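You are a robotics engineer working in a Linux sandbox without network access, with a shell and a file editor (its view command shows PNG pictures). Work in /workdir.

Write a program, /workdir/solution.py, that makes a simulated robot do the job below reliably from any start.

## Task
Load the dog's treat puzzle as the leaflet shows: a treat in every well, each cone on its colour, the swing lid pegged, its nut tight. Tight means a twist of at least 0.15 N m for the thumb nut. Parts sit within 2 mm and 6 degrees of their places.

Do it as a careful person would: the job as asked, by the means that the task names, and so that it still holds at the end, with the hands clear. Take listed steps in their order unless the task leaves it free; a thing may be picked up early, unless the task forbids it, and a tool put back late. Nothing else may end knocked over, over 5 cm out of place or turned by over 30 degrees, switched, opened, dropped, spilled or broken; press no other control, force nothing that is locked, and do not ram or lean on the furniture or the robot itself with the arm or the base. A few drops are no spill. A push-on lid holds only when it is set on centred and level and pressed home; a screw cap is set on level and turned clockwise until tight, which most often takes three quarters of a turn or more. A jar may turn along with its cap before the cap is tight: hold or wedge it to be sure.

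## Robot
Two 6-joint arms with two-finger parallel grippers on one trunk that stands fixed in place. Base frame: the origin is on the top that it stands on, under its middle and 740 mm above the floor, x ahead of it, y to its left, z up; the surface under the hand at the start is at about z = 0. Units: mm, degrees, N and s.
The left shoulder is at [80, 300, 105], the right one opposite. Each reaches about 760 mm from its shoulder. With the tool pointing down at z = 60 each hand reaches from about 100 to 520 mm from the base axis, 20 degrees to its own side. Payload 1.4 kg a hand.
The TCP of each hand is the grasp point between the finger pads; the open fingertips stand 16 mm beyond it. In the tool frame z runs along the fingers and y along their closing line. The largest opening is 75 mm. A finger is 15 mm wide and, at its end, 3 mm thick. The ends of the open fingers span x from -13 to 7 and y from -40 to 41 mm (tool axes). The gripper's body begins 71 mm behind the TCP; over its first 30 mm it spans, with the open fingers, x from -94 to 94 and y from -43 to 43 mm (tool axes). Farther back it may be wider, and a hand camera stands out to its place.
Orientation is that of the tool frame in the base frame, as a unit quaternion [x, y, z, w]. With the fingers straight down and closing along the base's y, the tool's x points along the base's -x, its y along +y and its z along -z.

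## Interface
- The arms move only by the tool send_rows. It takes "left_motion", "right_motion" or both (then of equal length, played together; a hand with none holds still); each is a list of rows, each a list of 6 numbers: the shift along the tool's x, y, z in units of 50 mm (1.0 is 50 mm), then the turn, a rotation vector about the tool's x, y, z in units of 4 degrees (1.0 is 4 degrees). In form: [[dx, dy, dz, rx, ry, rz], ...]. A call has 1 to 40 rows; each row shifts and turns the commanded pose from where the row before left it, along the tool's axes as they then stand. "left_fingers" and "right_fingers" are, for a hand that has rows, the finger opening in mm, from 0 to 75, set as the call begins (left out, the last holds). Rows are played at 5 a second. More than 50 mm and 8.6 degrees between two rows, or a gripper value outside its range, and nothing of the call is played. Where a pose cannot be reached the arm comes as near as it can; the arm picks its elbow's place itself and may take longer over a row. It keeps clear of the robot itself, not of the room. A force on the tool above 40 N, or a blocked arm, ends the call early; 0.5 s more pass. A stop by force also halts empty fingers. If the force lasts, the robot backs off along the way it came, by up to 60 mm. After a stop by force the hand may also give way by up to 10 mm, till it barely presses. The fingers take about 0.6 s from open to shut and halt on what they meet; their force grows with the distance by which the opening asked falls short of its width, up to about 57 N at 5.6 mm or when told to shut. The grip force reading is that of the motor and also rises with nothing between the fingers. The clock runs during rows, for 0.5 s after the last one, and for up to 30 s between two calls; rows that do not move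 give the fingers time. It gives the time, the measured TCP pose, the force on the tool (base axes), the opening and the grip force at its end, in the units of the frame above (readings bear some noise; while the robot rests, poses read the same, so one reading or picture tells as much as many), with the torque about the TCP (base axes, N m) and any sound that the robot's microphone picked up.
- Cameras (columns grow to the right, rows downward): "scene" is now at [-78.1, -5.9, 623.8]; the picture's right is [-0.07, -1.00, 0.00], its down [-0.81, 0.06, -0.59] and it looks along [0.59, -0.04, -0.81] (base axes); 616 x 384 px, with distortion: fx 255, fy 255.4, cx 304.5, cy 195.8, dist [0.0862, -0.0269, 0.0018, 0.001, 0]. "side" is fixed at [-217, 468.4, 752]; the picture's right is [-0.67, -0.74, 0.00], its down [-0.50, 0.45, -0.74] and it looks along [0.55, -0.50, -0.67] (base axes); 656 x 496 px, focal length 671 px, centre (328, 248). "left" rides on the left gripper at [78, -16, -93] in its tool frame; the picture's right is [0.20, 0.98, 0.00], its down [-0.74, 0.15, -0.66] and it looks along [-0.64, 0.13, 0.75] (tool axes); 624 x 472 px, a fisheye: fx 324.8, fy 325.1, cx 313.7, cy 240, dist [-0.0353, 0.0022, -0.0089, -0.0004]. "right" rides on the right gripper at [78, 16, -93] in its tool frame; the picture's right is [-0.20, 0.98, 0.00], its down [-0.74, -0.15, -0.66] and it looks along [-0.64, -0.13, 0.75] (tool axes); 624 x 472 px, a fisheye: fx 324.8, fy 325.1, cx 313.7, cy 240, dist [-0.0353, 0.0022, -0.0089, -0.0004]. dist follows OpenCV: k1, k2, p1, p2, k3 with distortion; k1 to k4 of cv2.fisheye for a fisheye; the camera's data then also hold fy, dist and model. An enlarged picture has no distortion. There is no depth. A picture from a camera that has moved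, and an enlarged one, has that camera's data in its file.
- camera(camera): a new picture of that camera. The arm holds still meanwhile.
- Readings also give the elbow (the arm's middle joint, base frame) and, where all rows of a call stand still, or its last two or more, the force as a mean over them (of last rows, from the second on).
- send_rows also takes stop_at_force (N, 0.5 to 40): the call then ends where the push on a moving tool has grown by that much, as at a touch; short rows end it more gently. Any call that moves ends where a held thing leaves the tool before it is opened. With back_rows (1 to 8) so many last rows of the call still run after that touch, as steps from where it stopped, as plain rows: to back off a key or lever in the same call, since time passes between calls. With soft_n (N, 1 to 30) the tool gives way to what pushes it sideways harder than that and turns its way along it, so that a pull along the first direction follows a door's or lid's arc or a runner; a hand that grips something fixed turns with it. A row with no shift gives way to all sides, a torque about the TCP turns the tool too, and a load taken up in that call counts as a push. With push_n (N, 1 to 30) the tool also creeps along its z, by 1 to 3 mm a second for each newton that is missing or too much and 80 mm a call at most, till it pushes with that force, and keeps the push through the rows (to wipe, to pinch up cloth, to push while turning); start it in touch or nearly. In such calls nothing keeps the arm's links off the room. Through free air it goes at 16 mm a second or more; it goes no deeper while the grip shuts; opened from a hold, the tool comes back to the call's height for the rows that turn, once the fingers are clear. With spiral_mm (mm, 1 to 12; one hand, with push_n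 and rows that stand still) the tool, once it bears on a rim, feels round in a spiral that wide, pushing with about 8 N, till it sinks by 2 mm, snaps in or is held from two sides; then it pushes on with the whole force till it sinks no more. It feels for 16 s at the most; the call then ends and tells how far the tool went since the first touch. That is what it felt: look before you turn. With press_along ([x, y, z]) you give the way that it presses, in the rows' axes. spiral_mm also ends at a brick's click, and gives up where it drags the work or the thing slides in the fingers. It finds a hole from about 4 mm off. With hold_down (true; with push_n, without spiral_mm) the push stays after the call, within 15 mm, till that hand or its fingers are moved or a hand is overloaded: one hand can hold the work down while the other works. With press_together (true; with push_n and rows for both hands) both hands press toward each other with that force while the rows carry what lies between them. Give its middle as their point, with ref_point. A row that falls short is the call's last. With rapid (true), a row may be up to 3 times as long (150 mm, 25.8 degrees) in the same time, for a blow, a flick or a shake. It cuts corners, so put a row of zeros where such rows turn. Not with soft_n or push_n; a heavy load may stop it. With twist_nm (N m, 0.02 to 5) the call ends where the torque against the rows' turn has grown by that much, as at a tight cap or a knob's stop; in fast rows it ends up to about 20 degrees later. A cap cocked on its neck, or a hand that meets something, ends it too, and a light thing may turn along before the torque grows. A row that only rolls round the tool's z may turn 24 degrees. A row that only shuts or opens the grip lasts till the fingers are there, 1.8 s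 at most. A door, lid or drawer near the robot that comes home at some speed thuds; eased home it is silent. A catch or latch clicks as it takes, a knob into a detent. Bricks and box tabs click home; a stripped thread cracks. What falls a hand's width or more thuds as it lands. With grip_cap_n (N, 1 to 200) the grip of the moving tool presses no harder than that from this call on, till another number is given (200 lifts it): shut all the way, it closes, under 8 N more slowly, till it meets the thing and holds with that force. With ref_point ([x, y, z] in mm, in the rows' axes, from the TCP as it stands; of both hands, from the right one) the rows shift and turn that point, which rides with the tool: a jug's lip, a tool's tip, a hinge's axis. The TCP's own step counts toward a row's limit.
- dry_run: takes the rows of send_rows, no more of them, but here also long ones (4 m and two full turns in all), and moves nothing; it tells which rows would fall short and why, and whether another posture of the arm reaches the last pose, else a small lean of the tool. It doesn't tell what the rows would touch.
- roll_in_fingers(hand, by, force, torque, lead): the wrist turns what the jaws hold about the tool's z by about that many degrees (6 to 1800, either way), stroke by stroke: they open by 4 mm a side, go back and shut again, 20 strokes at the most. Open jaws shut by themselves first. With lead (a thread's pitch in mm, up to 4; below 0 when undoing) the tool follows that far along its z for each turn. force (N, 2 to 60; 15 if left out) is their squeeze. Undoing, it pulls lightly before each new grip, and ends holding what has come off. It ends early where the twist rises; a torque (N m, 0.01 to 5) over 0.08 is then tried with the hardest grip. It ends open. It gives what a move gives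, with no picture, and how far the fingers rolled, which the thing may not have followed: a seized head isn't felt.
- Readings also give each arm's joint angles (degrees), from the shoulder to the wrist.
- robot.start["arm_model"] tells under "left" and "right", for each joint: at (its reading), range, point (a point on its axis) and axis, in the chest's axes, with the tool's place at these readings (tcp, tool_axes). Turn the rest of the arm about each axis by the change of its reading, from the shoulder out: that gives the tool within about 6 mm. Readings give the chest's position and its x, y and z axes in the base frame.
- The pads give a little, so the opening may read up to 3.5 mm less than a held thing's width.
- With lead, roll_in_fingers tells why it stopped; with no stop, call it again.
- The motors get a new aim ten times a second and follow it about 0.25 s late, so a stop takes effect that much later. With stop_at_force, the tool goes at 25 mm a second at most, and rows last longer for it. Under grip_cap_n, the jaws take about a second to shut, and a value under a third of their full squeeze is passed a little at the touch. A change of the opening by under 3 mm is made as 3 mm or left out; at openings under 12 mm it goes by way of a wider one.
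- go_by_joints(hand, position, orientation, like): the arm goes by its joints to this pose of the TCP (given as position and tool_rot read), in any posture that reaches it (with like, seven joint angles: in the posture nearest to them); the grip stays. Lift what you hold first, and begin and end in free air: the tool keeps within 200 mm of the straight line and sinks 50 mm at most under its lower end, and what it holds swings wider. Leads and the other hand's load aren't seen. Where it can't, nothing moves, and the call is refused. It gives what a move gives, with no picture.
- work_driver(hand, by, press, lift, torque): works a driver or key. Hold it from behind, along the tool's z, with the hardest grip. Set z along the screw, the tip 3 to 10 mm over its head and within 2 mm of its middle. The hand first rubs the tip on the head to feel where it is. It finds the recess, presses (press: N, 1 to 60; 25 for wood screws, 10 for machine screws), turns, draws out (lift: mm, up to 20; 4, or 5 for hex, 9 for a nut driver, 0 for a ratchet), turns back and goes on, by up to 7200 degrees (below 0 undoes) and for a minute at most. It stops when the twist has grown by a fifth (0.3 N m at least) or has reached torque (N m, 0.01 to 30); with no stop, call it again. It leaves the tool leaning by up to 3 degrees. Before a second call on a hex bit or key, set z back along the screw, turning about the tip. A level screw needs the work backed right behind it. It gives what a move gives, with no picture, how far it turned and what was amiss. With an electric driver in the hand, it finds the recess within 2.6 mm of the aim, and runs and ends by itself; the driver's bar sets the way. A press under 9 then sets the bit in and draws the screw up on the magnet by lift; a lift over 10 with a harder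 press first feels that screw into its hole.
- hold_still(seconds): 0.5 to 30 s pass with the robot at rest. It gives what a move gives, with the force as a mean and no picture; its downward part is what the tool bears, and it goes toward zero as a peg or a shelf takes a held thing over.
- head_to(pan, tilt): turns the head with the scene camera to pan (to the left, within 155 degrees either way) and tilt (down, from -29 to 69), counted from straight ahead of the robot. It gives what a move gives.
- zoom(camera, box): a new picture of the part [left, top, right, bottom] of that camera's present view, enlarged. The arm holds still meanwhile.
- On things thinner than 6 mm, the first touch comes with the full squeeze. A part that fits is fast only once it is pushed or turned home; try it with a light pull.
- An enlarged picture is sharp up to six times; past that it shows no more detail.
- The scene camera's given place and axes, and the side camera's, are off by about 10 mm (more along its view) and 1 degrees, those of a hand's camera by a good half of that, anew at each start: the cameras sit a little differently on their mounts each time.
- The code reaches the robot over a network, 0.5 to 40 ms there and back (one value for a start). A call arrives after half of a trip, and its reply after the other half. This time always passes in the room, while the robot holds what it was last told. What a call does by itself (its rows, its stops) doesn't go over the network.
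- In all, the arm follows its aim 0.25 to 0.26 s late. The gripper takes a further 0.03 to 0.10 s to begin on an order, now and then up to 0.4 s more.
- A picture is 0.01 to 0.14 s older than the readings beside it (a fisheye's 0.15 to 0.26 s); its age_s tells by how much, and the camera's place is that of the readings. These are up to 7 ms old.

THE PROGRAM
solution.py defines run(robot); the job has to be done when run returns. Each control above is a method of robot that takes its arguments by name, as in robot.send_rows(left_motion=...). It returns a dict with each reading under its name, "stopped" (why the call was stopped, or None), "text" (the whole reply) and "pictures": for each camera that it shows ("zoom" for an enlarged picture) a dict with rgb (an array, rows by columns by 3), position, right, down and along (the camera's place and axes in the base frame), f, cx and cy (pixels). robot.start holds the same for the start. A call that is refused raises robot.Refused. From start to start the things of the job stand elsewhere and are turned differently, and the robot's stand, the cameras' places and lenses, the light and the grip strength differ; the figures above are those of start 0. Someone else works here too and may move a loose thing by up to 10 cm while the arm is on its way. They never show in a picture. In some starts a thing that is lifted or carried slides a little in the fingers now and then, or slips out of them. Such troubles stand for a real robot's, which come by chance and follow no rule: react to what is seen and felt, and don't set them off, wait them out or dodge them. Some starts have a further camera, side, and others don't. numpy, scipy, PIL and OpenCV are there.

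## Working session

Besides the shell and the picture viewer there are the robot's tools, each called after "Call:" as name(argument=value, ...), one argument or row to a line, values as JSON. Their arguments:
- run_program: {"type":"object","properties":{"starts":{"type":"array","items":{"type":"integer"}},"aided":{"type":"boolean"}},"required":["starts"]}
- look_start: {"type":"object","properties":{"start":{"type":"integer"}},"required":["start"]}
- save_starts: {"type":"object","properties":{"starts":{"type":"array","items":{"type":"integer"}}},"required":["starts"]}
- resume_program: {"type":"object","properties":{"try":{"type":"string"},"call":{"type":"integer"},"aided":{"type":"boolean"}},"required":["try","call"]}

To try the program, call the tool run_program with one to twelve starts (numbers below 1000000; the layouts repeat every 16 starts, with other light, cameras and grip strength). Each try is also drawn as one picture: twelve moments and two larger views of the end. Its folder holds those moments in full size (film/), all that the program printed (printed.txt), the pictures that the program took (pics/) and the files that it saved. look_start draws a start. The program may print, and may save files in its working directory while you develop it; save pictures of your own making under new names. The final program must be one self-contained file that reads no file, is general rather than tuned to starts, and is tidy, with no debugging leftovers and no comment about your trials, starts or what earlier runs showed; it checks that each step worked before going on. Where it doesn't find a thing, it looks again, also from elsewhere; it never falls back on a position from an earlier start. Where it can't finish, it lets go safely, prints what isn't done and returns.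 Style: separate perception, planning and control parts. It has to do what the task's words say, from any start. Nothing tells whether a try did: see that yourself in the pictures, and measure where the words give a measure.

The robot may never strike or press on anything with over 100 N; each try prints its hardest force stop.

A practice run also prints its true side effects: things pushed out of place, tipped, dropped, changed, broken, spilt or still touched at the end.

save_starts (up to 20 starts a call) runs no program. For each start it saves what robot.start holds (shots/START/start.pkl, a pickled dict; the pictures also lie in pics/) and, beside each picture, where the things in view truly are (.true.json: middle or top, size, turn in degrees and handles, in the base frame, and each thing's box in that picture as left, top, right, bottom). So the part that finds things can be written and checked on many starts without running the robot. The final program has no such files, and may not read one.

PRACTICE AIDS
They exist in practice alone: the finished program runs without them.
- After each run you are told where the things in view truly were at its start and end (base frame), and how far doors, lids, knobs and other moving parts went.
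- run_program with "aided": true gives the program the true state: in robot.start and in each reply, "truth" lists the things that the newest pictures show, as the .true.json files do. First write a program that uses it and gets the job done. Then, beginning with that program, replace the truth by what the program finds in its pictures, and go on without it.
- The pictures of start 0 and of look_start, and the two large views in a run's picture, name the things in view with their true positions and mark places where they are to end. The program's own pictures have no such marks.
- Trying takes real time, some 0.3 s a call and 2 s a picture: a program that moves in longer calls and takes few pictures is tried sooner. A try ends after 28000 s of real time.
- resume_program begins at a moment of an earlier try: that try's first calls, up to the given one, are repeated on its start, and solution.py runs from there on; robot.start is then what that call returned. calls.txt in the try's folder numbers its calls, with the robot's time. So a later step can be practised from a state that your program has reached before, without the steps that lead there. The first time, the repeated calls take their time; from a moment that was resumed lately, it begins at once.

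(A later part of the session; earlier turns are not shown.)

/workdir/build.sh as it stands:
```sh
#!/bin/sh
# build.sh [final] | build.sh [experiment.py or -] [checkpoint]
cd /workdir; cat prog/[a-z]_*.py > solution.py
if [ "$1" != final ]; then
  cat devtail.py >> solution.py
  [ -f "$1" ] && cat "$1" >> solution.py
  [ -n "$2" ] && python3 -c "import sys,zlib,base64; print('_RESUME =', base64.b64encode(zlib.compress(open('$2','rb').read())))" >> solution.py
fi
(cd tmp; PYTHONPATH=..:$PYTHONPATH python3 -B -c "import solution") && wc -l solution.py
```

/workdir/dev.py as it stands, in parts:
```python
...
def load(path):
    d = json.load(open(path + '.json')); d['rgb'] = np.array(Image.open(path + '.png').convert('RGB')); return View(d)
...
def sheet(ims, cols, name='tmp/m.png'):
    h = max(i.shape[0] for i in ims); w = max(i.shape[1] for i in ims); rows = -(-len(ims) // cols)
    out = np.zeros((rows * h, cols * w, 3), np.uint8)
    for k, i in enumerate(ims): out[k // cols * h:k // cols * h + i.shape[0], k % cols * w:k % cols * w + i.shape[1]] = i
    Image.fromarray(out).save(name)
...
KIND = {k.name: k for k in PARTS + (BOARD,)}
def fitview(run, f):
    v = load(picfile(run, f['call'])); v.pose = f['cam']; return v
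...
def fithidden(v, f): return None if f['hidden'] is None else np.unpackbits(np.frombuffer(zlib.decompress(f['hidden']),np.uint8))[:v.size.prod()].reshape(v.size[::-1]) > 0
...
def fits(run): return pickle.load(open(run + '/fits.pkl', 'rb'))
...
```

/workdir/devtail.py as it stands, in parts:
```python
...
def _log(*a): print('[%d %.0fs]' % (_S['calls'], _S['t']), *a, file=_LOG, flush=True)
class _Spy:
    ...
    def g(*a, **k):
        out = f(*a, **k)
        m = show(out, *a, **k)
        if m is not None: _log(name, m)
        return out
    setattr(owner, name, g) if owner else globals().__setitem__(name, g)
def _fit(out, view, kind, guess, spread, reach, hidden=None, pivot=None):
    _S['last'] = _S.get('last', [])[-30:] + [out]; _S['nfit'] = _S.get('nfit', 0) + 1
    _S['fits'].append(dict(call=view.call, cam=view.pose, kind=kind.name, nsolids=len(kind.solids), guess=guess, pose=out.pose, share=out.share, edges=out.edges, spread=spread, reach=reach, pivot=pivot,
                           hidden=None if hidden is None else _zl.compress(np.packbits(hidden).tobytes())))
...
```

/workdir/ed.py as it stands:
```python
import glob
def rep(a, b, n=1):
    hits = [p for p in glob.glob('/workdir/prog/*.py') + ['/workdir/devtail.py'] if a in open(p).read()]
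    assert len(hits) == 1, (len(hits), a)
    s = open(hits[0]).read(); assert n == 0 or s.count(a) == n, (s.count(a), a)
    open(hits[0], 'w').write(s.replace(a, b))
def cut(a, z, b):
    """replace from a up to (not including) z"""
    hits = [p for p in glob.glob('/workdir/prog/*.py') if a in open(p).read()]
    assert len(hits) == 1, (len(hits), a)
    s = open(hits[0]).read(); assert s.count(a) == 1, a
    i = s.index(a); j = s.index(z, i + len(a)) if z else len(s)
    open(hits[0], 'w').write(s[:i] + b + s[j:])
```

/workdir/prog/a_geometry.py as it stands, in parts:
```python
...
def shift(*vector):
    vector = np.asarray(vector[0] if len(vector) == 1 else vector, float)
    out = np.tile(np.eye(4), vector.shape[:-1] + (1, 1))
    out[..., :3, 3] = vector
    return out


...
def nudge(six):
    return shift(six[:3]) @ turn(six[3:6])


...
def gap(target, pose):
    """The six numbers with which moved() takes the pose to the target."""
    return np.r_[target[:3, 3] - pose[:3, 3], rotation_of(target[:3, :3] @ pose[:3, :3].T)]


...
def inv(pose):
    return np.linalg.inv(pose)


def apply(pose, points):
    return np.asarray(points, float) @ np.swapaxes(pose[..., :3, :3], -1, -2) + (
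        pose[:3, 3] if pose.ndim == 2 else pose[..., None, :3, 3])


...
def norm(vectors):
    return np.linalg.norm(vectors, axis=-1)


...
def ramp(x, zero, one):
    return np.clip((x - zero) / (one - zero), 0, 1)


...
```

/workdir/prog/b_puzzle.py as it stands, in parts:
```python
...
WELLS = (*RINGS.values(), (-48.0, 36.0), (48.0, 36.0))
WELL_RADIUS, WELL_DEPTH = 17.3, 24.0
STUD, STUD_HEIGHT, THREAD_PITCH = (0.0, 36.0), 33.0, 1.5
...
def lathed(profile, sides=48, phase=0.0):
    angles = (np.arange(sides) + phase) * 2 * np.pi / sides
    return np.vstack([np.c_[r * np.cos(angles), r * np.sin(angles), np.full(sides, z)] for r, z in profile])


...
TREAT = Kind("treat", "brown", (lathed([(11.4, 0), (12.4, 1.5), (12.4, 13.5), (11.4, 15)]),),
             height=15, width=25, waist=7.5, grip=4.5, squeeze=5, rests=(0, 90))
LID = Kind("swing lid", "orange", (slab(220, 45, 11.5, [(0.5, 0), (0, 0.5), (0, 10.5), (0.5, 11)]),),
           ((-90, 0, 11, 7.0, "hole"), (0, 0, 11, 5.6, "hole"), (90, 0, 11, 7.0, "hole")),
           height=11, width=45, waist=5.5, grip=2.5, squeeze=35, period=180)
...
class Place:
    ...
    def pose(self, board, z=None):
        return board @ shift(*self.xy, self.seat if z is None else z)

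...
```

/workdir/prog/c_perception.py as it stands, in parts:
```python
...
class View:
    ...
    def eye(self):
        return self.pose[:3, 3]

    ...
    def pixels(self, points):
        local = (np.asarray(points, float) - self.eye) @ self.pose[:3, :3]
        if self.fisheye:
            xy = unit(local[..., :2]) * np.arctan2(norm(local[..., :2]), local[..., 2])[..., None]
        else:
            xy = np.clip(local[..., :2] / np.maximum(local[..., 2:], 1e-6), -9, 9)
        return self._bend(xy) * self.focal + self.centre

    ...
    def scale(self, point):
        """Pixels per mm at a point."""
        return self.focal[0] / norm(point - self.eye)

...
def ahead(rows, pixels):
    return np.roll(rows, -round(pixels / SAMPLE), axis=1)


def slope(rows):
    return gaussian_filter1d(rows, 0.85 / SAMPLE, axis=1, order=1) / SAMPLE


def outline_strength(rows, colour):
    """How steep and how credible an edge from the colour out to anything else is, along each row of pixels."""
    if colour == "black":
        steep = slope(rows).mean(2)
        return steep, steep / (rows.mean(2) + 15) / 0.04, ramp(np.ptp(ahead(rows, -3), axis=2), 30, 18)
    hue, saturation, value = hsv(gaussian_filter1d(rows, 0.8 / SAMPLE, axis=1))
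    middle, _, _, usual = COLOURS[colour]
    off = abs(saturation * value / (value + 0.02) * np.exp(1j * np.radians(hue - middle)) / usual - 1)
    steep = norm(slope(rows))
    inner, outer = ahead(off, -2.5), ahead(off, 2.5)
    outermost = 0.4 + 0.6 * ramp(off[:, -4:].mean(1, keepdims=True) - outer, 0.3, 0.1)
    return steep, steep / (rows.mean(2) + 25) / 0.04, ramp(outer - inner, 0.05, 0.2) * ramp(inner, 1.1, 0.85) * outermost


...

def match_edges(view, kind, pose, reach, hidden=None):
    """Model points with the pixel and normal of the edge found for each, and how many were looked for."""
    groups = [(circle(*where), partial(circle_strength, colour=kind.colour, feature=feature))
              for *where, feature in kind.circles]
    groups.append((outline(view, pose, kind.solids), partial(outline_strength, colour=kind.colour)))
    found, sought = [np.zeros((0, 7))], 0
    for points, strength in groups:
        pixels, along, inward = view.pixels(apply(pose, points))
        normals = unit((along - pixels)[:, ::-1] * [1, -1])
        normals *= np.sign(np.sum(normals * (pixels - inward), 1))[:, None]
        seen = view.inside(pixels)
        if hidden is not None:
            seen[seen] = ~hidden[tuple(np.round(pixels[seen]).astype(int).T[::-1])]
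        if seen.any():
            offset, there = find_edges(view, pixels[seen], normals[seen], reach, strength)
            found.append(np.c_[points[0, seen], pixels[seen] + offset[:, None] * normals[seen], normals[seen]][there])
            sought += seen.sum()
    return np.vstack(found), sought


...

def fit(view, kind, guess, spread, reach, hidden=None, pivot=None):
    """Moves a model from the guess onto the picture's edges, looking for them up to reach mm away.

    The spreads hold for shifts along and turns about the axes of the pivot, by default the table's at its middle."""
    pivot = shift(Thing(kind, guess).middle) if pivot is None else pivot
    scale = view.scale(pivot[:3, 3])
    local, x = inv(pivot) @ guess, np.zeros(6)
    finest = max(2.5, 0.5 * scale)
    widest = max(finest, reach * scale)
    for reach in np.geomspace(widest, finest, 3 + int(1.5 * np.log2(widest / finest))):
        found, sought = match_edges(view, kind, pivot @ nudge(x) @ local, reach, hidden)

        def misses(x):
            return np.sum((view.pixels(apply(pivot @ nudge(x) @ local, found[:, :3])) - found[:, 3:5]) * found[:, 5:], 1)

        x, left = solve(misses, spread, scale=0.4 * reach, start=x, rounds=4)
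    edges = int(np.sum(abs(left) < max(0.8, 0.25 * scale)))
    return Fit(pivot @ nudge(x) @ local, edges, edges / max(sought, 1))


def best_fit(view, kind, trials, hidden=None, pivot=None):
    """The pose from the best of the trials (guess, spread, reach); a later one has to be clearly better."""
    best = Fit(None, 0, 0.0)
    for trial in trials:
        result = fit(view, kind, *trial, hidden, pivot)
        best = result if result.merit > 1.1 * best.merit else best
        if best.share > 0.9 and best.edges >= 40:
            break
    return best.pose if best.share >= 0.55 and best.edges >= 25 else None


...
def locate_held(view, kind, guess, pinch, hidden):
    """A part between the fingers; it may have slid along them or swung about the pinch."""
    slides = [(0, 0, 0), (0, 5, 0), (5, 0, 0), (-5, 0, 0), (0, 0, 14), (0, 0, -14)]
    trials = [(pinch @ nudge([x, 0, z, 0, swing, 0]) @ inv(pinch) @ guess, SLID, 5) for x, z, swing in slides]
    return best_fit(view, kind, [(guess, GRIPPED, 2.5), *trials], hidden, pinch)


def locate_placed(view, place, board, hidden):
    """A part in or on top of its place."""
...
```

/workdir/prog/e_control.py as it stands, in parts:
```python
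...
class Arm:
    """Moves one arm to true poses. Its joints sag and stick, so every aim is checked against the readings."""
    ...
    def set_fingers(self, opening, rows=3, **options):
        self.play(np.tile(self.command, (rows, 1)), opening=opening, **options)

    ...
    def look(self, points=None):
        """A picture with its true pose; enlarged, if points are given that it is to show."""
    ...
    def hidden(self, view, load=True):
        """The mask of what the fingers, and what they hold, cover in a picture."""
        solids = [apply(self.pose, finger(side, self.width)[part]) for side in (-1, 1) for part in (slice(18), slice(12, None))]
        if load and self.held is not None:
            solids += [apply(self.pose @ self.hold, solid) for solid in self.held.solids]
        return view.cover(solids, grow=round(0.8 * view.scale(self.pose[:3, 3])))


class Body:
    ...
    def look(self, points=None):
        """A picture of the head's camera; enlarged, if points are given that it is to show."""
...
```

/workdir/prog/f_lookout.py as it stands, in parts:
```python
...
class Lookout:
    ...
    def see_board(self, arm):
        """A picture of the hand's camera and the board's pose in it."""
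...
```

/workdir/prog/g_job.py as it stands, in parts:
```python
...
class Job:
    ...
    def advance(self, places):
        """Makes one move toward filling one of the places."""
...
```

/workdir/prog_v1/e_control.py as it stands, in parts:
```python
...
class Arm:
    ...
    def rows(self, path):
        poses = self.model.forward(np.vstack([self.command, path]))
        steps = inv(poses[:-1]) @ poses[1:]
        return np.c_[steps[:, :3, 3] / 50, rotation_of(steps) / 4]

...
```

View /workdir/tmp/m.png

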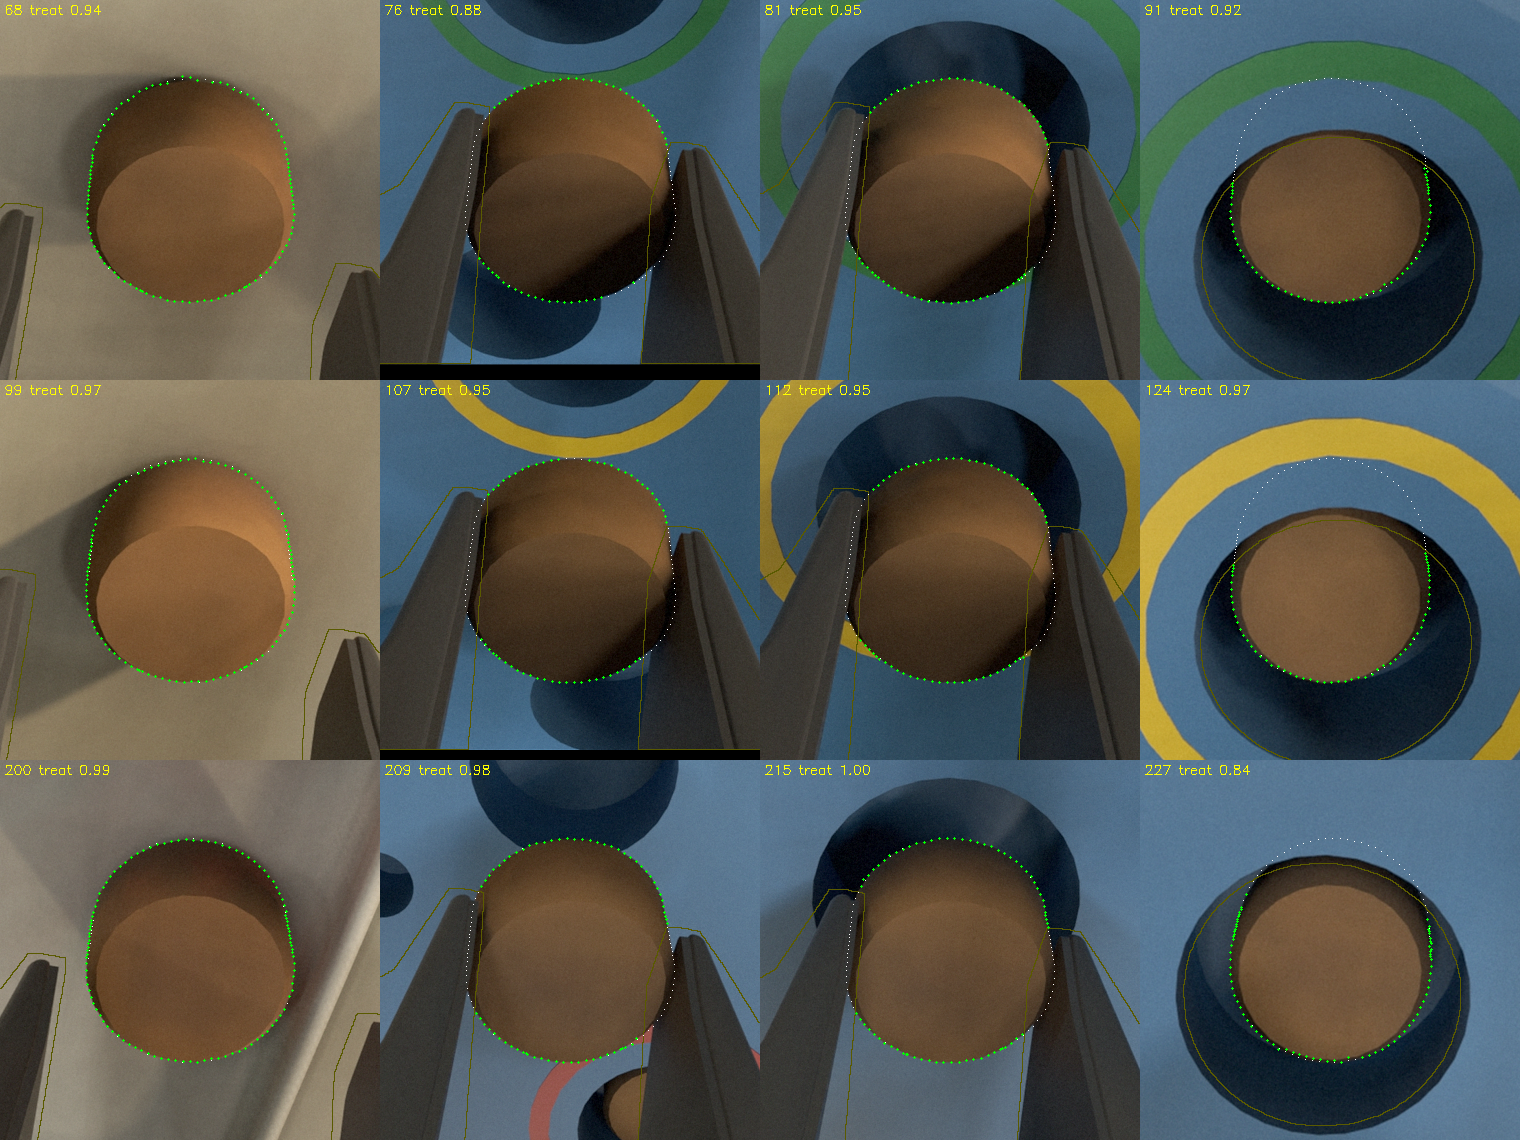

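```bash
cd /workdir && cat > tmp/t5.py <<'E'
exec(open('dev.py').read())
for run in sys.argv[1:]:
    F=fits('runs/'+run); last=None; rest=None
    calls=sorted(set(f['call'] for f in F))
    for c in calls:
        G=[f for f in F if f['call']==c]
        B=[f for f in G if f['kind']=='board']
        if B: board=max(B,key=lambda f:f['share']*f['edges'])['pose']
        T=[f for f in G if f['kind']=='treat']
        if not T: continue
        f=max(T,key=lambda f:f['share']*f['edges'])
        if f['pivot'] is not None: last=f; continue
        if T[0]['guess'][2,3]>7 and last is not None:
            tool=last['pivot']; e=gap(f['pose'],T[0]['guess'])[:3]
            print(run,c,'held in tool',(inv(tool)@last['pose'])[:3,3]+[0,0,10],'landing err in tool',e@tool[:3,:3]); last=None
        else: print('     rest z',f['pose'][2,3].round(1))
E
PYTHONPATH=.:$PYTHONPATH python3 tmp/t5.py 015_start5 015_start10 015_start0 | awk '/rest/{printf "%s ",$3; next}{print}'
```

```text
0.0 -0.5 015_start5 91 held in tool [-3.29  0.43 21.65] landing err in tool [ 2.15 -1.36 -1.15]
-0.1 -0.8 015_start5 124 held in tool [-2.07  0.35 20.94] landing err in tool [ 2.68 -1.31 -1.05]
3.4 4.0 015_start5 159 held in tool [-1.28  0.13 22.15] landing err in tool [ 2.15 -0.18 -2.12]
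3.2 3.5 015_start5 191 held in tool [-0.52  0.32 21.13] landing err in tool [-0.19  0.21 -1.59]
4.6 4.8 015_start5 227 held in tool [-1.58  0.31 23.93] landing err in tool [ 1.04  0.65 -1.89]
0.1 -0.1 015_start10 141 held in tool [-3.15  0.18 22.09] landing err in tool [ 1.53  0.9  -0.91]
3.9 4.9 015_start10 177 held in tool [-2.67  0.29 22.45] landing err in tool [ 1.68  2.57 -1.44]
3.5 4.5 015_start10 209 held in tool [-2.04  0.34 21.49] landing err in tool [ 1.95  0.46 -1.59]
0.2 1.7 015_start10 243 held in tool [-2.26  0.03 20.96] landing err in tool [ 1.5  -1.14 -1.13]
4.0 4.4 015_start10 276 held in tool [-3.83 -0.19 20.67] landing err in tool [ 1.65 -1.48 -1.34]
1.1 1.2 015_start0 91 held in tool [ 0.01  0.09 21.28] landing err in tool [ 0.63 -0.54 -1.11]
3.6 3.5 015_start0 127 held in tool [ 0.84  0.3  21.08] landing err in tool [ 1.43  0.32 -1.85]
5.1 4.0 015_start0 160 held in tool [-2.22  0.48 21.14] landing err in tool [ 1.93 -0.58 -1.62]
4.6 4.1 015_start0 193 held in tool [-2.98  0.05 22.2 ] landing err in tool [ 2.5   1.13 -1.27]
4.5 4.6 0.2 1.0 015_start0 247 held in tool [-0.69  0.13 21.71] landing err in tool [ 2.28  0.77 -1.5 ]
```

```bash
cd /workdir && cat > tmp/t6.py <<'E'
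exec(open('dev.py').read())
for run in sys.argv[2:]:
    run='runs/'+run; F=fits(run); K=KIND[sys.argv[1]]
    calls=sorted(set(f['call'] for f in F if f['kind']==K.name))
    for c in calls:
        f=[f for f in F if f['call']==c and f['kind']==K.name][0]
        v=fitview(run,f); hid=fithidden(v,f)
        if f['pivot'] is None and f['guess'][2,3]>7: continue
        piv=f['pivot']; P=np.eye(4) if piv is None else inv(piv)
        out=[]
        for sp in ((5,5,0.01,.01,.01,.01),(5,5,10,.01,.01,.01),(5,5,10,.01,10,.01)):
            r=fit(v,K,f['guess'],sp,3,hid,piv); g=gap(P@r.pose,P@f['guess']); out.append('%s %.2f'%(g[[0,1,2,4]].round(1),r.share))
        print(c,'rest' if piv is None else 'HELD',(P@f['guess'])[2,3].round(1),*out)
E
PYTHONPATH=.:$PYTHONPATH python3 tmp/t6.py treat 015_start5 015_start10
```

```text
63 rest 0.0 [-0.5  0.6 -0.  -0. ] 0.95 [-0.5  0.5 -0.  -0. ] 0.95 [-0.4  0.7  0.3 -2.2] 0.95
68 rest 0.0 [ 0.6  0.1 -0.  -0. ] 0.88 [ 1.1 -0.2 -0.8  0. ] 0.96 [ 1.  -0.2 -0.7  0.1] 0.94
76 HELD 11.8 [-3.4  0.3 -0.  -0. ] 0.85 [-3.1  0.3 -0.4 -0. ] 0.88 [-3.4  0.3 -0.3 -1.4] 0.87
81 HELD 11.4 [0.  0.1 0.  0. ] 0.95 [-0.2  0.2  0.3 -0. ] 0.97 [-0.4  0.2  0.4 -0.8] 0.95
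94 rest 0.0 [-0.8  0.2 -0.  -0. ] 0.90 [-0.7  0.2 -0.2 -0. ] 0.89 [-0.3  0.1 -0.3 -3.1] 0.89
99 rest -0.1 [ 0.9  0.1 -0.   0. ] 0.88 [ 1.  -0.3 -0.6  0. ] 0.99 [ 0.9 -0.2 -0.5  0.3] 0.98
107 HELD 10.6 [-2.5  0.4  0.   0. ] 0.95 [-2.9  0.5  0.5 -0. ] 0.97 [-3.   0.5  0.6 -0.5] 0.95
112 HELD 11.0 [ 0.1 -0.2 -0.  -0. ] 0.95 [ 0.1 -0.2 -0.1 -0. ] 0.95 [ 0.1 -0.2 -0.1 -0.3] 0.95
127 rest 4.0 [-0.7 -0.1 -0.  -0. ] 1.00 [-0.3 -0.2 -0.9 -0. ] 1.00 [-0.2 -0.1  0.2 -4.7] 1.00
132 rest 3.4 [ 0.7 -0.2  0.   0. ] 0.94 [ 0.3 -0.2  0.5 -0. ] 0.96 [ 0.5 -0.1  0.7 -2.9] 0.93
140 HELD 11.9 [-1.   0.3  0.  -0. ] 1.00 [-1.1  0.4  0.2 -0. ] 1.00 [-1.3  0.4  0.2 -1.5] 0.98
147 HELD 12.0 [ 0.2 -0.3  0.  -0. ] 0.93 [ 0.1 -0.2  0.1 -0. ] 0.93 [-0.  -0.2  0.2 -0.7] 0.95
162 rest 4.0 [-0.5  0.6 -0.  -0. ] 1.00 [-0.2  0.1 -1.3 -0. ] 1.00 [-0.1  0.2 -1.1 -1.2] 1.00
167 rest 3.2 [ 0.4 -0.7  0.   0. ] 0.97 [ 0.2 -0.4  0.6  0. ] 0.96 [ 0.3 -0.6  0.2  0.5] 0.97
176 HELD 10.6 [-0.9  0.3  0.   0. ] 1.00 [-1.3  0.4  0.5  0. ] 1.00 [-1.2  0.4  0.5  0.3] 1.00
181 HELD 11.1 [ 0.2 -0.   0.   0. ] 1.00 [ 0.2 -0.   0.   0. ] 1.00 [ 0.2 -0.  -0.   0.2] 1.00
194 rest 4.0 [ 0.2 -1.1  0.  -0. ] 0.98 [ 0.3 -1.5  1.4 -0. ] 0.96 [ 0.4 -1.5  1.3 -1.1] 0.97
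200 rest 4.6 [-0.8 -0.2  0.   0. ] 0.99 [-0.8 -0.2  0.1 -0. ] 0.99 [-0.8 -0.2  0.2 -0.2] 1.00
209 HELD 12.3 [ 0.8  0.1  0.  -0. ] 0.59 [-0.2  0.4  1.8  0. ] 0.98 [-0.2  0.4  1.8  0.7] 0.98
215 HELD 14.0 [ 0.1 -0.1 -0.   0. ] 1.00 [ 0.1 -0.1 -0.   0. ] 1.00 [ 0.1 -0.1  0.   0.8] 1.00
112 rest 0.0 [-0.3 -0.3  0.  -0. ] 1.00 [-0.3 -0.4  0.1 -0. ] 1.00 [-0.2 -0.4  0.1 -0.7] 1.00
117 rest 0.1 [ 0.7  0.9 -0.  -0. ] 0.98 [ 0.8  1.1 -0.2 -0. ] 0.99 [ 0.8  1.1 -0.2 -0.1] 0.99
125 HELD 10.8 [-2.3 -0.2  0.  -0. ] 0.51 [-3.2 -0.   1.5 -0. ] 0.70 [-3.3 -0.   1.6 -0.1] 0.70
131 HELD 12.4 [ 0.1  0.2 -0.  -0. ] 0.95 [ 0.4  0.2 -0.3 -0. ] 0.95 [ 0.2  0.2 -0.3 -0.8] 0.95
144 rest 4.0 [-0.3 -0.4 -0.  -0. ] 1.00 [-0.2 -0.3 -0.4 -0. ] 1.00 [-0.  -0.4 -0.1 -1.9] 1.00
150 rest 3.9 [ 1.   1.1  0.  -0. ] 0.95 [0.5 0.6 1.  0. ] 0.88 [0.4 0.7 1.  0.8] 0.88
159 HELD 10.8 [-2.  0.  0. -0.] 0.51 [-3.1  0.2  2.  -0. ] 0.92 [-3.3  0.3  2.  -1.1] 0.92
165 HELD 12.6 [-0.2  0.1 -0.  -0. ] 0.95 [-0.1  0.1 -0.2 -0. ] 0.95 [-0.2  0.1 -0.1 -0.8] 0.95
180 rest 4.0 [-0.5 -0.2 -0.  -0. ] 1.00 [-0.2 -0.  -0.8 -0. ] 1.00 [-0.  -0.1 -0.4 -2.3] 1.00
186 rest 3.5 [1.  0.6 0.  0. ] 0.94 [0.4 0.2 0.9 0. ] 0.89 [0.4 0.3 0.9 0.4] 0.89
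194 HELD 10.7 [-2.1 -0.   0.   0. ] 0.92 [-2.8  0.1  1.1 -0. ] 0.98 [-2.9  0.2  1.1 -0.7] 0.98
200 HELD 11.7 [-0.1  0.2 -0.  -0. ] 0.97 [ 0.1  0.2 -0.2 -0. ] 0.95 [ 0.   0.2 -0.2 -0.2] 0.95
212 rest 0.0 [-1.3 -0.1  0.   0. ] 0.86 [-2.2 -0.2  1.4 -0. ] 0.87 [-2.1 -0.2  1.5 -1.7] 0.87
218 rest 0.2 [0.9 0.7 0.  0. ] 0.66 [-0.6  0.6  1.7 -0. ] 0.77 [-0.5  0.5  1.8 -1.9] 0.78
227 HELD 10.0 [-1.6  0.3  0.   0. ] 0.93 [-2.2  0.3  0.8 -0. ] 1.00 [-2.6  0.3  1.1 -2.1] 1.00
234 HELD 10.8 [-0.1 -0.3  0.  -0. ] 0.89 [-0.2 -0.3  0.1 -0. ] 0.90 [-0.8 -0.2  0.6 -2.6] 0.90
246 rest 4.0 [-0. -1. -0. -0.] 1.00 [-0.1 -0.8 -0.4 -0. ] 1.00 [-0.  -0.8 -0.4 -0.3] 1.00
252 rest 4.0 [1.  1.7 0.  0. ] 0.99 [ 1.   1.4  0.4 -0. ] 0.98 [ 1.   1.4  0.5 -0.1] 0.99
261 HELD 9.6 [-2.   0.1  0.   0. ] 0.69 [-2.8  0.2  1.3  0. ] 0.98 [-2.8  0.2  1.2  0.1] 0.98
267 HELD 10.7 [-0.1 -0.4 -0.  -0. ] 1.00 [-0.  -0.4 -0.1 -0. ] 1.00 [-0.1 -0.4 -0.1 -0.3] 1.00
```

```bash
cd /workdir && python3 - <<'E'
from ed import *
rep('''def outline_strength(rows, colour):
    """How steep and how credible an edge from the colour out to anything else is, along each row of pixels."""
    if colour == "black":
        steep = slope(rows).mean(2)
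        return steep, steep / (rows.mean(2) + 15) / 0.04, ramp(np.ptp(ahead(rows, -3), axis=2), 30, 18)
''','''def outline_strength(rows, colour, lenience):
    """How steep and how credible an edge from the colour out to anything else is, along each row of pixels.

    Glossy flanks mirror what is around them; the lenience is what an edge of the wrong colour counts for."""
    if colour == "black":
        steep = slope(rows).mean(2)
        return steep, steep / (rows.mean(2) + 15) / 0.04, np.maximum(ramp(np.ptp(ahead(rows, -3), axis=2), 30, 18), lenience)
''')
rep('''    return steep, steep / (rows.mean(2) + 25) / 0.04, ramp(outer - inner, 0.05, 0.2) * ramp(inner, 1.1, 0.85) * outermost
''','''    gate = ramp(outer - inner, 0.05, 0.2) * ramp(inner, 1.1, 0.85) * outermost
    return steep, steep / (rows.mean(2) + 25) / 0.04, np.maximum(gate, lenience)
''')
rep("def match_edges(view, kind, pose, reach, hidden=None):","def match_edges(view, kind, pose, reach, hidden=None, lenience=0.0):")
rep("partial(outline_strength, colour=kind.colour)","partial(outline_strength, colour=kind.colour, lenience=lenience)")
rep("def fit(view, kind, guess, spread, reach, hidden=None, pivot=None):","def fit(view, kind, guess, spread, reach, hidden=None, pivot=None, lenience=0.0):")
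rep("pivot @ nudge(x) @ local, reach, hidden)","pivot @ nudge(x) @ local, reach, hidden, lenience)")
rep("def best_fit(view, kind, trials, hidden=None, pivot=None):","def best_fit(view, kind, trials, hidden, **options):")
rep("fit(view, kind, *trial, hidden, pivot)","fit(view, kind, *trial, hidden, **options)")
rep("*trials], hidden, pinch)","*trials], hidden, pivot=pinch, lenience=0.4)")
rep("def _fit(out, view, kind, guess, spread, reach, hidden=None, pivot=None):","def _fit(out, view, kind, guess, spread, reach, hidden=None, pivot=None, lenience=0):")
rep("WELL_RADIUS, WELL_DEPTH = 17.3, 24.0","WELL_RADIUS, WELL_DEPTH = 17.3, 22.5")
E
cat > exp/e8.py <<'E'

_g0, _l0 = Arm.grip, Arm.let_go
def _seen(s, kind, hold, tag):
    v = s.look(None if kind is LID else apply(s.pose @ hold, kind.points)); ex = s.pose @ hold
    r = fit(v, kind, ex, (3, 3, 1, .3, .3, .3), 4, s.hidden(v, load=False), s.pose @ shift(0, 0, 10), .4)
    _log('   ', tag, 'in tool', (inv(s.pose) @ r.pose)[:3, 3], 'world', r.pose[:3, 3], 'tool', s.pose[:3, 3], '%.2f' % r.share, 'w %.1f' % s.width)
def _g1(s, kind, hold):
    _seen(s, kind, hold, 'before grip'); s.set_fingers(kind.width + 10, rows=6); _seen(s, kind, hold, 'waited'); _g0(s, kind, hold); _seen(s, kind, hold, 'after grip')
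def _l1(s, play):
    kind, hold = s.held, s.hold; L = _S['job'].lookout
    _seen(s, kind, hold, 'before release'); v, b = L.see_board(s); pl = min(L.table.places, key=lambda p: norm(gap(p.pose(b), s.pose @ hold)[:2]))
    _log('    miss in tool', gap(s.pose @ hold, pl.pose(b))[:3] @ s.pose[:3, :3]); _l0(s, play)
    v, b = L.see_board(s); v = s.look(apply(pl.pose(b), kind.points * [1.5, 1.5, 1])); p = locate_placed(v, pl, b, s.hidden(v))
    if p is not None: _log('    landed in tool', gap(p, pl.pose(b))[:3] @ s.pose[:3, :3])
Arm.grip, Arm.let_go = _g1, _l1
def _resumed(robot, job):
    for _ in range(3): job.advance([p for p in job.steps[0] if not p.filled])
E
./build.sh exp/e8.py runs/015_start5/ck_60.pkl; sed -n 58,62p runs/015_start5/calls.txt | cut -c1-100
```

```text
1783 solution.py
58 115.3 s zoom
59 115.4 s zoom
60 115.5 s zoom
61 116.3 s dry_run
62 121.4 s send_rows
```

Call:
resume_program(
  try="runs/015_start5",
  call=60,
)

```text
start 5: the program ran to its end; ended at 248 s after 124 calls; force stops 0; side effects: none; picture: runs/016_start5/film.png
truly, at the start (base frame, mm): puzzle board middle [281.0, -54.0, 33.0], turned -175.0 degrees; round dog treat middle [417.0, 345.0, 12.0], turned 96.0 degrees; round dog treat middle [202.0, 86.0, 8.0], turned -40.0 degrees; round dog treat middle [107.0, 99.0, 8.0], turned -34.0 degrees; round dog treat middle [315.0, 133.0, 12.0], turned 162.0 degrees; round dog treat middle [348.0, 213.0, 12.0], turned 70.0 degrees; red hiding cone middle [363.0, 332.0, 24.0], turned -10.0 degrees; yellow hiding cone middle [441.0, 255.0, 24.0], turned 44.0 degrees; green hiding cone middle [392.0, 126.0, 24.0], turned -63.0 degrees; swing lid middle [402.0, -351.0, 10.0], turned -93.0 degrees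; spacer ring middle [336.0, -268.0, 9.0], turned -93.0 degrees; locking peg middle [296.0, -366.0, 25.0], turned -93.0 degrees; locking peg middle [293.0, -428.0, 25.0], turned -93.0 degrees; thumb nut middle [279.0, -244.0, 15.0], turned 163.0 degrees; treat puzzle parts tray middle [350.0, 235.0, 6.0], turned -90.0 degrees; treat puzzle parts tray middle [342.0, -348.0, 9.0], turned -93.0 degrees
truly, at the end (base frame, mm): puzzle board middle [281.0, -54.0, 33.0], turned -175.0 degrees; round dog treat middle [417.0, 345.0, 12.0], turned 96.0 degrees; round dog treat middle [201.0, -19.0, 17.0], turned -57.0 degrees; round dog treat middle [276.0, -12.0, 17.0], turned -18.0 degrees; round dog treat middle [315.0, 133.0, 12.0], turned 162.0 degrees; round dog treat middle [351.0, -4.0, 17.0], turned -22.0 degrees; red hiding cone middle [363.0, 332.0, 24.0], turned -10.0 degrees; yellow hiding cone middle [441.0, 255.0, 24.0], turned 44.0 degrees; green hiding cone middle [392.0, 126.0, 24.0], turned -63.0 degrees; swing lid middle [402.0, -351.0, 10.0], turned -93.0 degrees; spacer ring middle [336.0, -268.0, 9.0], turned -93.0 degrees; locking peg middle [296.0, -366.0, 25.0], turned -93.0 degrees; locking peg middle [293.0, -428.0, 25.0], turned -93.0 degrees; thumb nut middle [279.0, -244.0, 15.0], turned 163.0 degrees; treat puzzle leaflet middle [605.0, -56.0, 133.0], turned -91.0 degrees; treat puzzle parts tray middle [350.0, 235.0, 6.0], turned -90.0 degrees
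```

```bash
cd /workdir && grep -vE "locate_board|inspect" runs/016_start5/trace.txt | cut -c1-170
```

```text
[60 0s] plan_move ==== left treat from [199.4  85.6   0. ] to (75.0, -40.0) cost 1.1
[63 121s] locate_resting treat q=0.95/105/1 [-0.5  0.4 -0.   0.  -0.   0. ] at [198.5  84.   -0. ] lean 0
[67 127s] settle [-1.1  0.9 -0.6  0.2  0.4 -0.3] trim [ 0.1 -0.1  0.2  0.1 -0.2 -0.1]
[68 127s] locate_resting treat q=0.95/106/1 [ 0.6  0.1 -0.4 -0.  -0.  -0. ] at [199.1  84.1  -0.4] lean 0
[70 130s] lower left -0.0 [ 0.3 -0.6]
[71 130s]     before grip in tool [-1.5  0.7 21. ] world [199.8  84.   -0.8] tool [198.4  84.8  20.2] 0.87 w 34.9
[73 132s]     waited in tool [-1.4  0.6 20.9] world [199.7  84.   -0.7] tool [198.3  84.8  20.2] 0.96 w 34.9
[74 134s] grip width 23.8 hold [-0.6  0.  20.5] tilt 0 q [ 58.  10. 117.  51.  92.   3.]
[75 134s]     after grip in tool [-2.1 -0.  19.9] world [199.3  82.9  -1.3] tool [198.1  84.6  18.6] 0.91 w 23.8
[81 140s] locate_held treat q=0.98/57/4 [-2.3  0.2 -0.1  0.  -0.3  0. ]
[85 145s] settle [ 0.4 -0.3 -0.4 -0.1  0.   0.1] trim [-0.  -0.1  0.3 -0.1 -0.3 -0.1]
[86 145s] locate_held treat q=0.98/58/1 [ 0.1  0.2  0.2 -0.  -0.2  0. ]
[88 149s] settle [ 0.3  0.3  0.7  0.2 -0.1  0.1] trim [-0.  -0.1 -0.   0.2 -0.2 -0. ]
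[89 149s] locate_held treat q=0.95/55/1 [-0.1  0.  -0.1 -0.  -0.2  0. ]
[91 152s] settle [-0.4 -0.3 -0.1  0.  -0.1 -0.2] trim [ 0.1 -0.  -0.   0.2 -0.1 -0. ]
[93 155s] lower left 1.4 [0.2 1.1]
[94 155s]     before release in tool [-2.9  0.6 20.4] world [198.2 -22.3  29.2] tool [196.8 -19.9  49.6] 0.93 w 23.8
[95 155s]     miss in tool [ -0.   -0.7 -20.9]
[98 156s] locate_placed treat q=0.83/48/4 [ 1.1 -0.9  0.7 -0.   0.   0. ]
[98 156s]     landed in tool [ 1.2 -0.9 -0.7]
[102 159s] locate_placed treat q=0.89/63/4 [ 1.2 -1.1  1.1 -0.  -0.  -0. ]
[102 159s] plan_move ==== left treat from [104.1  99.6   0. ] to (0.0, -40.0) cost 1.2
[105 162s] locate_resting treat q=0.94/104/1 [-0.5  0.2 -0.1 -0.  -0.  -0. ] at [102.5  97.5  -0.1] lean 0
[109 168s] settle [-0.3 -0.4  0.6 -0.2 -0.  -0.1] trim [ 0.2 -0.2 -0.   0.2 -0.1 -0. ]
[110 168s] locate_resting treat q=0.99/111/1 [ 0.9 -0.1 -0.4  0.   0.   0. ] at [103.5  97.4  -0.5] lean 0
[112 171s] lower left 0.3 [0.1 0.1]
[113 171s]     before grip in tool [-1.3  0.6 21.6] world [102.9  96.7  -1.2] tool [102.2  97.9  20.4] 0.94 w 34.6
[115 173s]     waited in tool [-1.5  0.7 21.4] world [103.   96.6  -1. ] tool [102.2  98.   20.4] 0.94 w 34.6
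[116 175s] grip width 23.4 hold [ 0.1 -0.  20.8] tilt 0 q [ 80.  -0. 128.  51.  92.  -6.]
[117 175s]     after grip in tool [-2.2  0.3 21.8] world [103.4  95.7  -1.9] tool [102.9  97.8  19.9] 0.98 w 23.4
[122 181s] locate_held treat q=1.00/58/4 [-2.4  0.4  1.1  0.  -0.1 -0. ]
[126 186s] settle [ 0.  -0.6  1.5 -0.2  0.1  0.3] trim [ 0.1 -0.3 -0.3  0.4 -0.2  0.2]
[127 186s] locate_held treat q=0.97/56/1 [ 0.   0.  -0.1  0.  -0.1 -0. ]
[131 196s] settle [-0.  -0.3  0.1  0.1 -0.3 -0.3] trim [ 0.2 -0.2  0.1  0.  -0.   0.1]
[132 196s] locate_held treat q=0.95/55/1 [ 0.1  0.1 -0.1  0.  -0.1 -0. ]
[134 200s] settle [-0.3  0.4 -0.2  0.1  0.2  0.1] trim [ 0.2 -0.2  0.1  0.1 -0.1  0.1]
[136 202s] lower left 1.1 [-0.1 -0.3]
[137 202s]     before release in tool [-2.2  0.4 21.9] world [273.5 -14.   28. ] tool [272.3 -12.1  49.9] 0.98 w 23.4
[138 202s]     miss in tool [ 1.1 -0.1 -3.7]
[141 204s] locate_placed yellow cone NONE q=0.47/17/4 
[145 207s] locate_placed treat q=0.97/59/1 [ 1.5 -2.7  1.8 -0.  -0.   0. ]
[145 207s] plan_move ==== left treat from [346.  212.4   4. ] to (-75.0, -40.0) cost 1.4
[149 211s] locate_resting treat q=0.96/107/1 [-0.5 -0.4 -0.6  0.  -0.  -0. ] at [346.9 212.2   3.4] lean 0
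[153 217s] settle [ 0.4  0.8 -0.1  0.1 -0.   0. ] trim [ 0.  -0.1  0.1  0.1 -0.1  0. ]
[154 217s] locate_resting treat q=0.98/110/1 [ 0.6 -0.1  0.   0.   0.   0. ] at [347.5 212.1   3.4] lean 0
[156 220s] lower left 0.7 [ 0.  -0.2]
[157 220s]     before grip in tool [-0.3  0.4 21.3] world [347.8 212.5   3.5] tool [347.4 212.3  24.8] 0.95 w 35.3
[159 222s]     waited in tool [-0.4  0.4 21.3] world [347.9 212.6   3.5] tool [347.4 212.4  24.8] 0.98 w 35.3
[160 224s] grip width 23.8 hold [-0.   0.  21.2] tilt 0 q [ 19.  19. 105.  55.  92.  -4.]
[161 224s]     after grip in tool [-1.7  0.2 21.2] world [348.7 212.6   2.8] tool [347.1 213.   24. ] 0.95 w 23.8
[166 231s] locate_held treat q=0.97/57/4 [-1.4  0.3 -0.  -0.  -0.3  0. ]
[170 237s] settle [-0.4 -0.5  0.6 -0.1  0.2 -0.1] trim [ 0.1 -0.1 -0.1  0.3 -0.3 -0.1]
[171 237s] locate_held treat q=0.90/54/7 [-0.  -0.1 -0.1 -0.  -0.2  0. ]
[173 241s] settle [-0.2 -0.5 -0.2 -0.  -0.1 -0. ] trim [ 0.1 -0.1 -0.1  0.2 -0.2  0. ]
[175 243s] lower left 0.7 [-0.   0.1]
[176 243s]     before release in tool [-1.5  0.4 21. ] world [347.8  -6.7  28.4] tool [347.9  -5.2  49.4] 0.92 w 23.8
[177 243s]     miss in tool [ 1.1 -1.8 -3.3]
[180 244s] locate_placed red cone NONE q=0.37/17/4 
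[184 247s] locate_placed treat q=0.95/56/1 [ 0.5 -3.1  1.2 -0.   0.   0. ]
```

```bash
cd /workdir && cat > tmp/t7.py <<'E'
exec(open('dev.py').read())
run='runs/015_start5'; F=fits(run); ims=[]
for c in (200,215):
    f=[f for f in F if f['call']==c and f['kind']=='treat'][0]; v=fitview(run,f); print(v.size,v.focal, v.scale(f['pose'][:3,3]))
    ims.append(cv2.resize(np.clip(255*(v.image/160)**.8,0,255).astype(np.uint8),None,fx=1.4,fy=1.4,interpolation=cv2.INTER_CUBIC))
sheet(ims,2)
E
PYTHONPATH=.:$PYTHONPATH python3 tmp/t7.py; python3 -c "
import json
for t in json.load(open('/workdir/shots/5/pics/000_scene.true.json'))['things']: print({k:v for k,v in t.items() if k not in ('box',)})" | cut -c1-250 | sort -u -k2,3 | head -12
```

```text
[624 624] [1761.2 1761.2] 11.289843279196848
[624 624] [1709.5 1709.5] 11.950379883020085
{'name': 'green hiding cone', 'centre': [392.0, 126.0, 24.0], 'size': [44.0, 44.0, 40.0], 'yaw': -63.0, 'tilt': 2, 'foot_top_z': [4.0, 45.0]}
{'name': 'locking peg', 'centre': [296.0, -366.0, 25.0], 'size': [22.0, 22.0, 42.0], 'yaw': -93.0, 'tilt': 0, 'foot_top_z': [4.0, 46.0]}
{'name': 'puzzle board', 'centre': [281.0, -54.0, 33.0], 'size': [244.0, 156.0, 65.0], 'yaw': -175.0, 'tilt': 0, 'foot_top_z': [0.0, 65.0]}
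{'name': 'red hiding cone', 'centre': [363.0, 332.0, 24.0], 'size': [44.0, 44.0, 40.0], 'yaw': -10.0, 'tilt': 0, 'foot_top_z': [4.0, 44.0]}
{'name': 'round dog treat', 'centre': [417.0, 345.0, 12.0], 'size': [25.0, 25.0, 15.0], 'yaw': 96.0, 'tilt': 0, 'foot_top_z': [4.0, 19.0]}
{'name': 'spacer ring', 'centre': [336.0, -268.0, 9.0], 'size': [32.0, 32.0, 10.0], 'yaw': -93.0, 'tilt': 0, 'foot_top_z': [4.0, 14.0]}
{'name': 'swing lid', 'centre': [402.0, -351.0, 10.0], 'size': [220.0, 45.0, 11.0], 'yaw': -93.0, 'tilt': 0, 'foot_top_z': [4.0, 15.0]}
{'name': 'thumb nut', 'centre': [279.0, -244.0, 15.0], 'size': [40.0, 40.0, 21.0], 'yaw': 163.0, 'tilt': 0, 'foot_top_z': [4.0, 25.0]}
{'name': 'treat puzzle parts tray', 'centre': [350.0, 235.0, 6.0], 'size': [260.0, 240.0, 12.0], 'yaw': -90.0, 'tilt': 0, 'foot_top_z': [0.0, 12.0]}
{'name': 'yellow hiding cone', 'centre': [441.0, 255.0, 24.0], 'size': [44.0, 44.0, 40.0], 'yaw': 44.0, 'tilt': 0, 'foot_top_z': [4.0, 44.0]}
```

View /workdir/tmp/m.png

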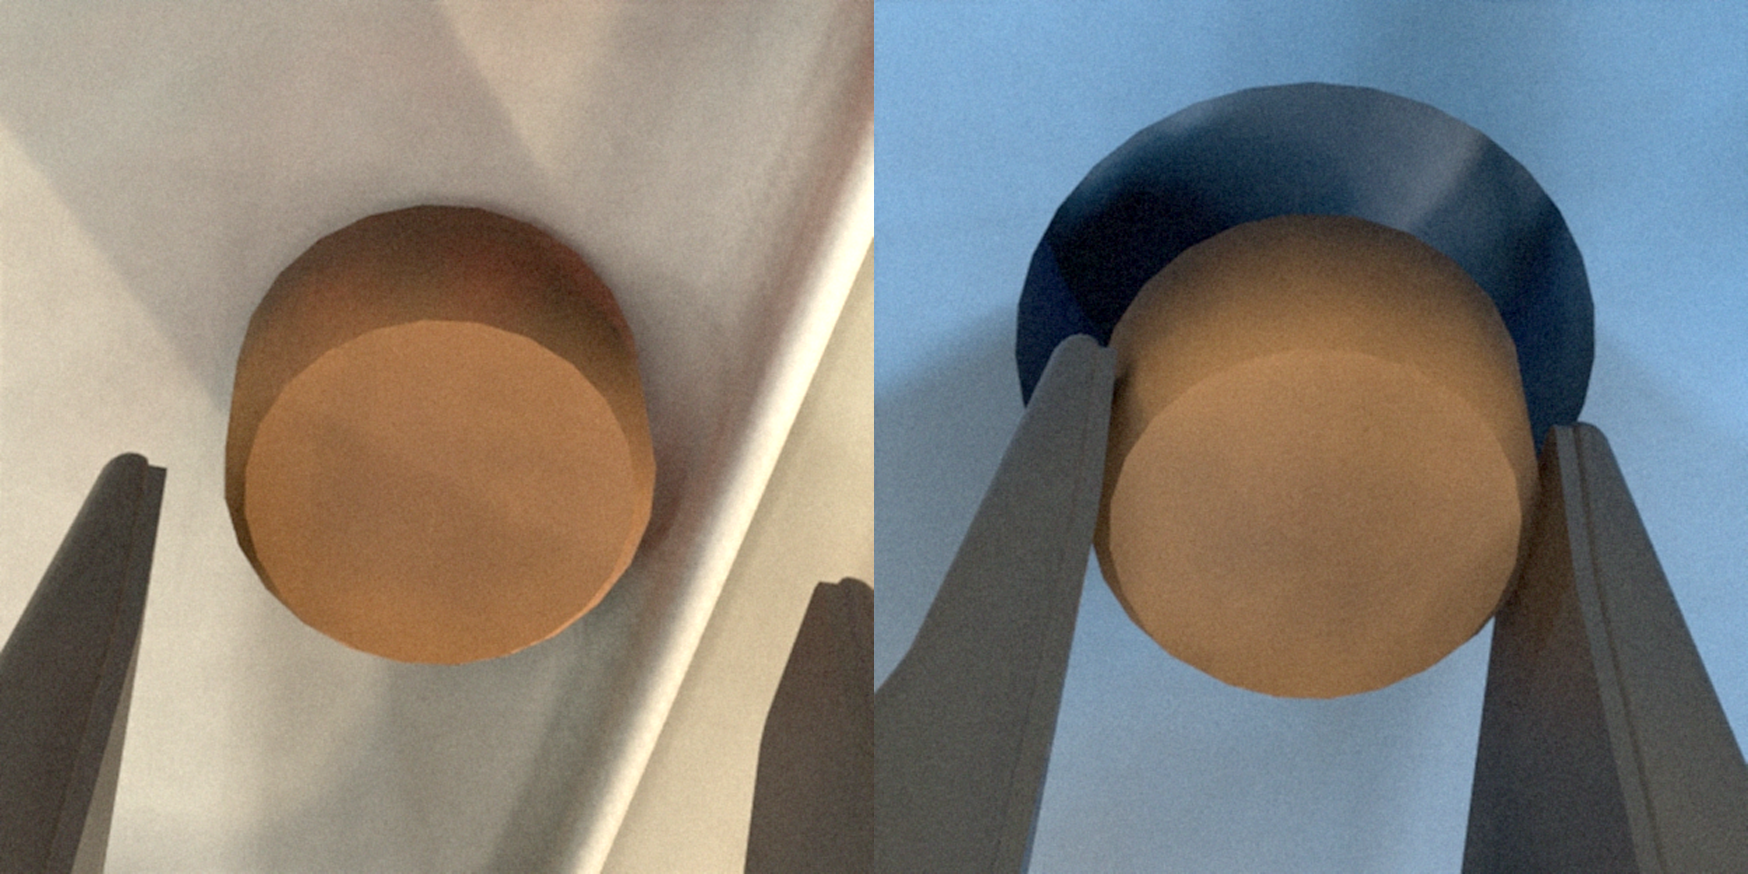

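```bash
cd /workdir && cat > tmp/t8.py <<'E'
exec(open('dev.py').read())
data=[]
for run in ('015_start5','015_start10','015_start0'):
    run='runs/'+run; F=fits(run)
    for c in sorted(set(f['call'] for f in F if f['kind']=='treat')):
        f=[f for f in F if f['call']==c and f['kind']=='treat'][0]
        if f['pivot'] is None and f['guess'][2,3]<7:
            v=fitview(run,f)
            if v.focal[0]>600: data.append((v,f,fithidden(v,f)))
for prof in ([(11.4, 0), (12.4, 1.5), (12.4, 13.5), (11.4, 15)],[(11.2, 0), (12.45, 1.5), (12.45, 13.5), (11.2, 15)],[(11.45, 0), (12.45, 2), (12.45, 13), (11.45, 15)],[(11.45, 0.0), (12.45, 3), (12.45, 12), (11.45, 15)],[(10.9, 0), (12.45, 2), (12.45, 13), (11.45, 15)],[(11.3, 0), (12.45, 2), (12.45, 13), (11.3, 15)]):
    K=replace(TREAT,solids=(lathed(prof),)); out=[]
    for v,f,h in data:
        a=fit(v,K,f['pose'],(5,5,5,.01,.01,.01),1,h); px=v.pixels(apply(a.pose,K.points)); m=h.copy(); lo,hi=px[:,0].min(),px[:,0].max()
        m[:,:int(lo+.15*(hi-lo))]=1; m[:,int(hi-.1*(hi-lo)):]=1
        b=fit(v,K,a.pose,(5,5,5,.01,.01,.01),1,m)
        found,_=match_edges(v,K,a.pose,4,h); r=np.sum((v.pixels(apply(a.pose,found[:,:3]))-found[:,3:5])*found[:,5:],1)
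        out.append((a.pose[2,3]-4*(f['pose'][2,3]>2.2), b.pose[2,3]-a.pose[2,3], np.sqrt(np.mean(r**2))))
    print(prof,np.mean(out,0),np.std(out,0))
E
PYTHONPATH=.:$PYTHONPATH python3 tmp/t8.py
```

```text
[(11.4, 0), (12.4, 1.5), (12.4, 13.5), (11.4, 15)] [ 0.29 -0.82  1.21] [0.73 0.35 0.16]
[(11.2, 0), (12.45, 1.5), (12.45, 13.5), (11.2, 15)] [-0.1  -0.66  1.19] [0.7  0.35 0.13]
[(11.45, 0), (12.45, 2), (12.45, 13), (11.45, 15)] [ 0.54 -0.31  1.  ] [0.62 0.4  0.17]
[(11.45, 0.0), (12.45, 3), (12.45, 12), (11.45, 15)] [ 1.1  -0.08  1.56] [0.66 0.31 0.11]
[(10.9, 0), (12.45, 2), (12.45, 13), (11.45, 15)] [ 0.55 -0.33  0.98] [0.62 0.37 0.16]
[(11.3, 0), (12.45, 2), (12.45, 13), (11.3, 15)] [0.72 0.01 0.78] [0.58 0.4  0.17]
```

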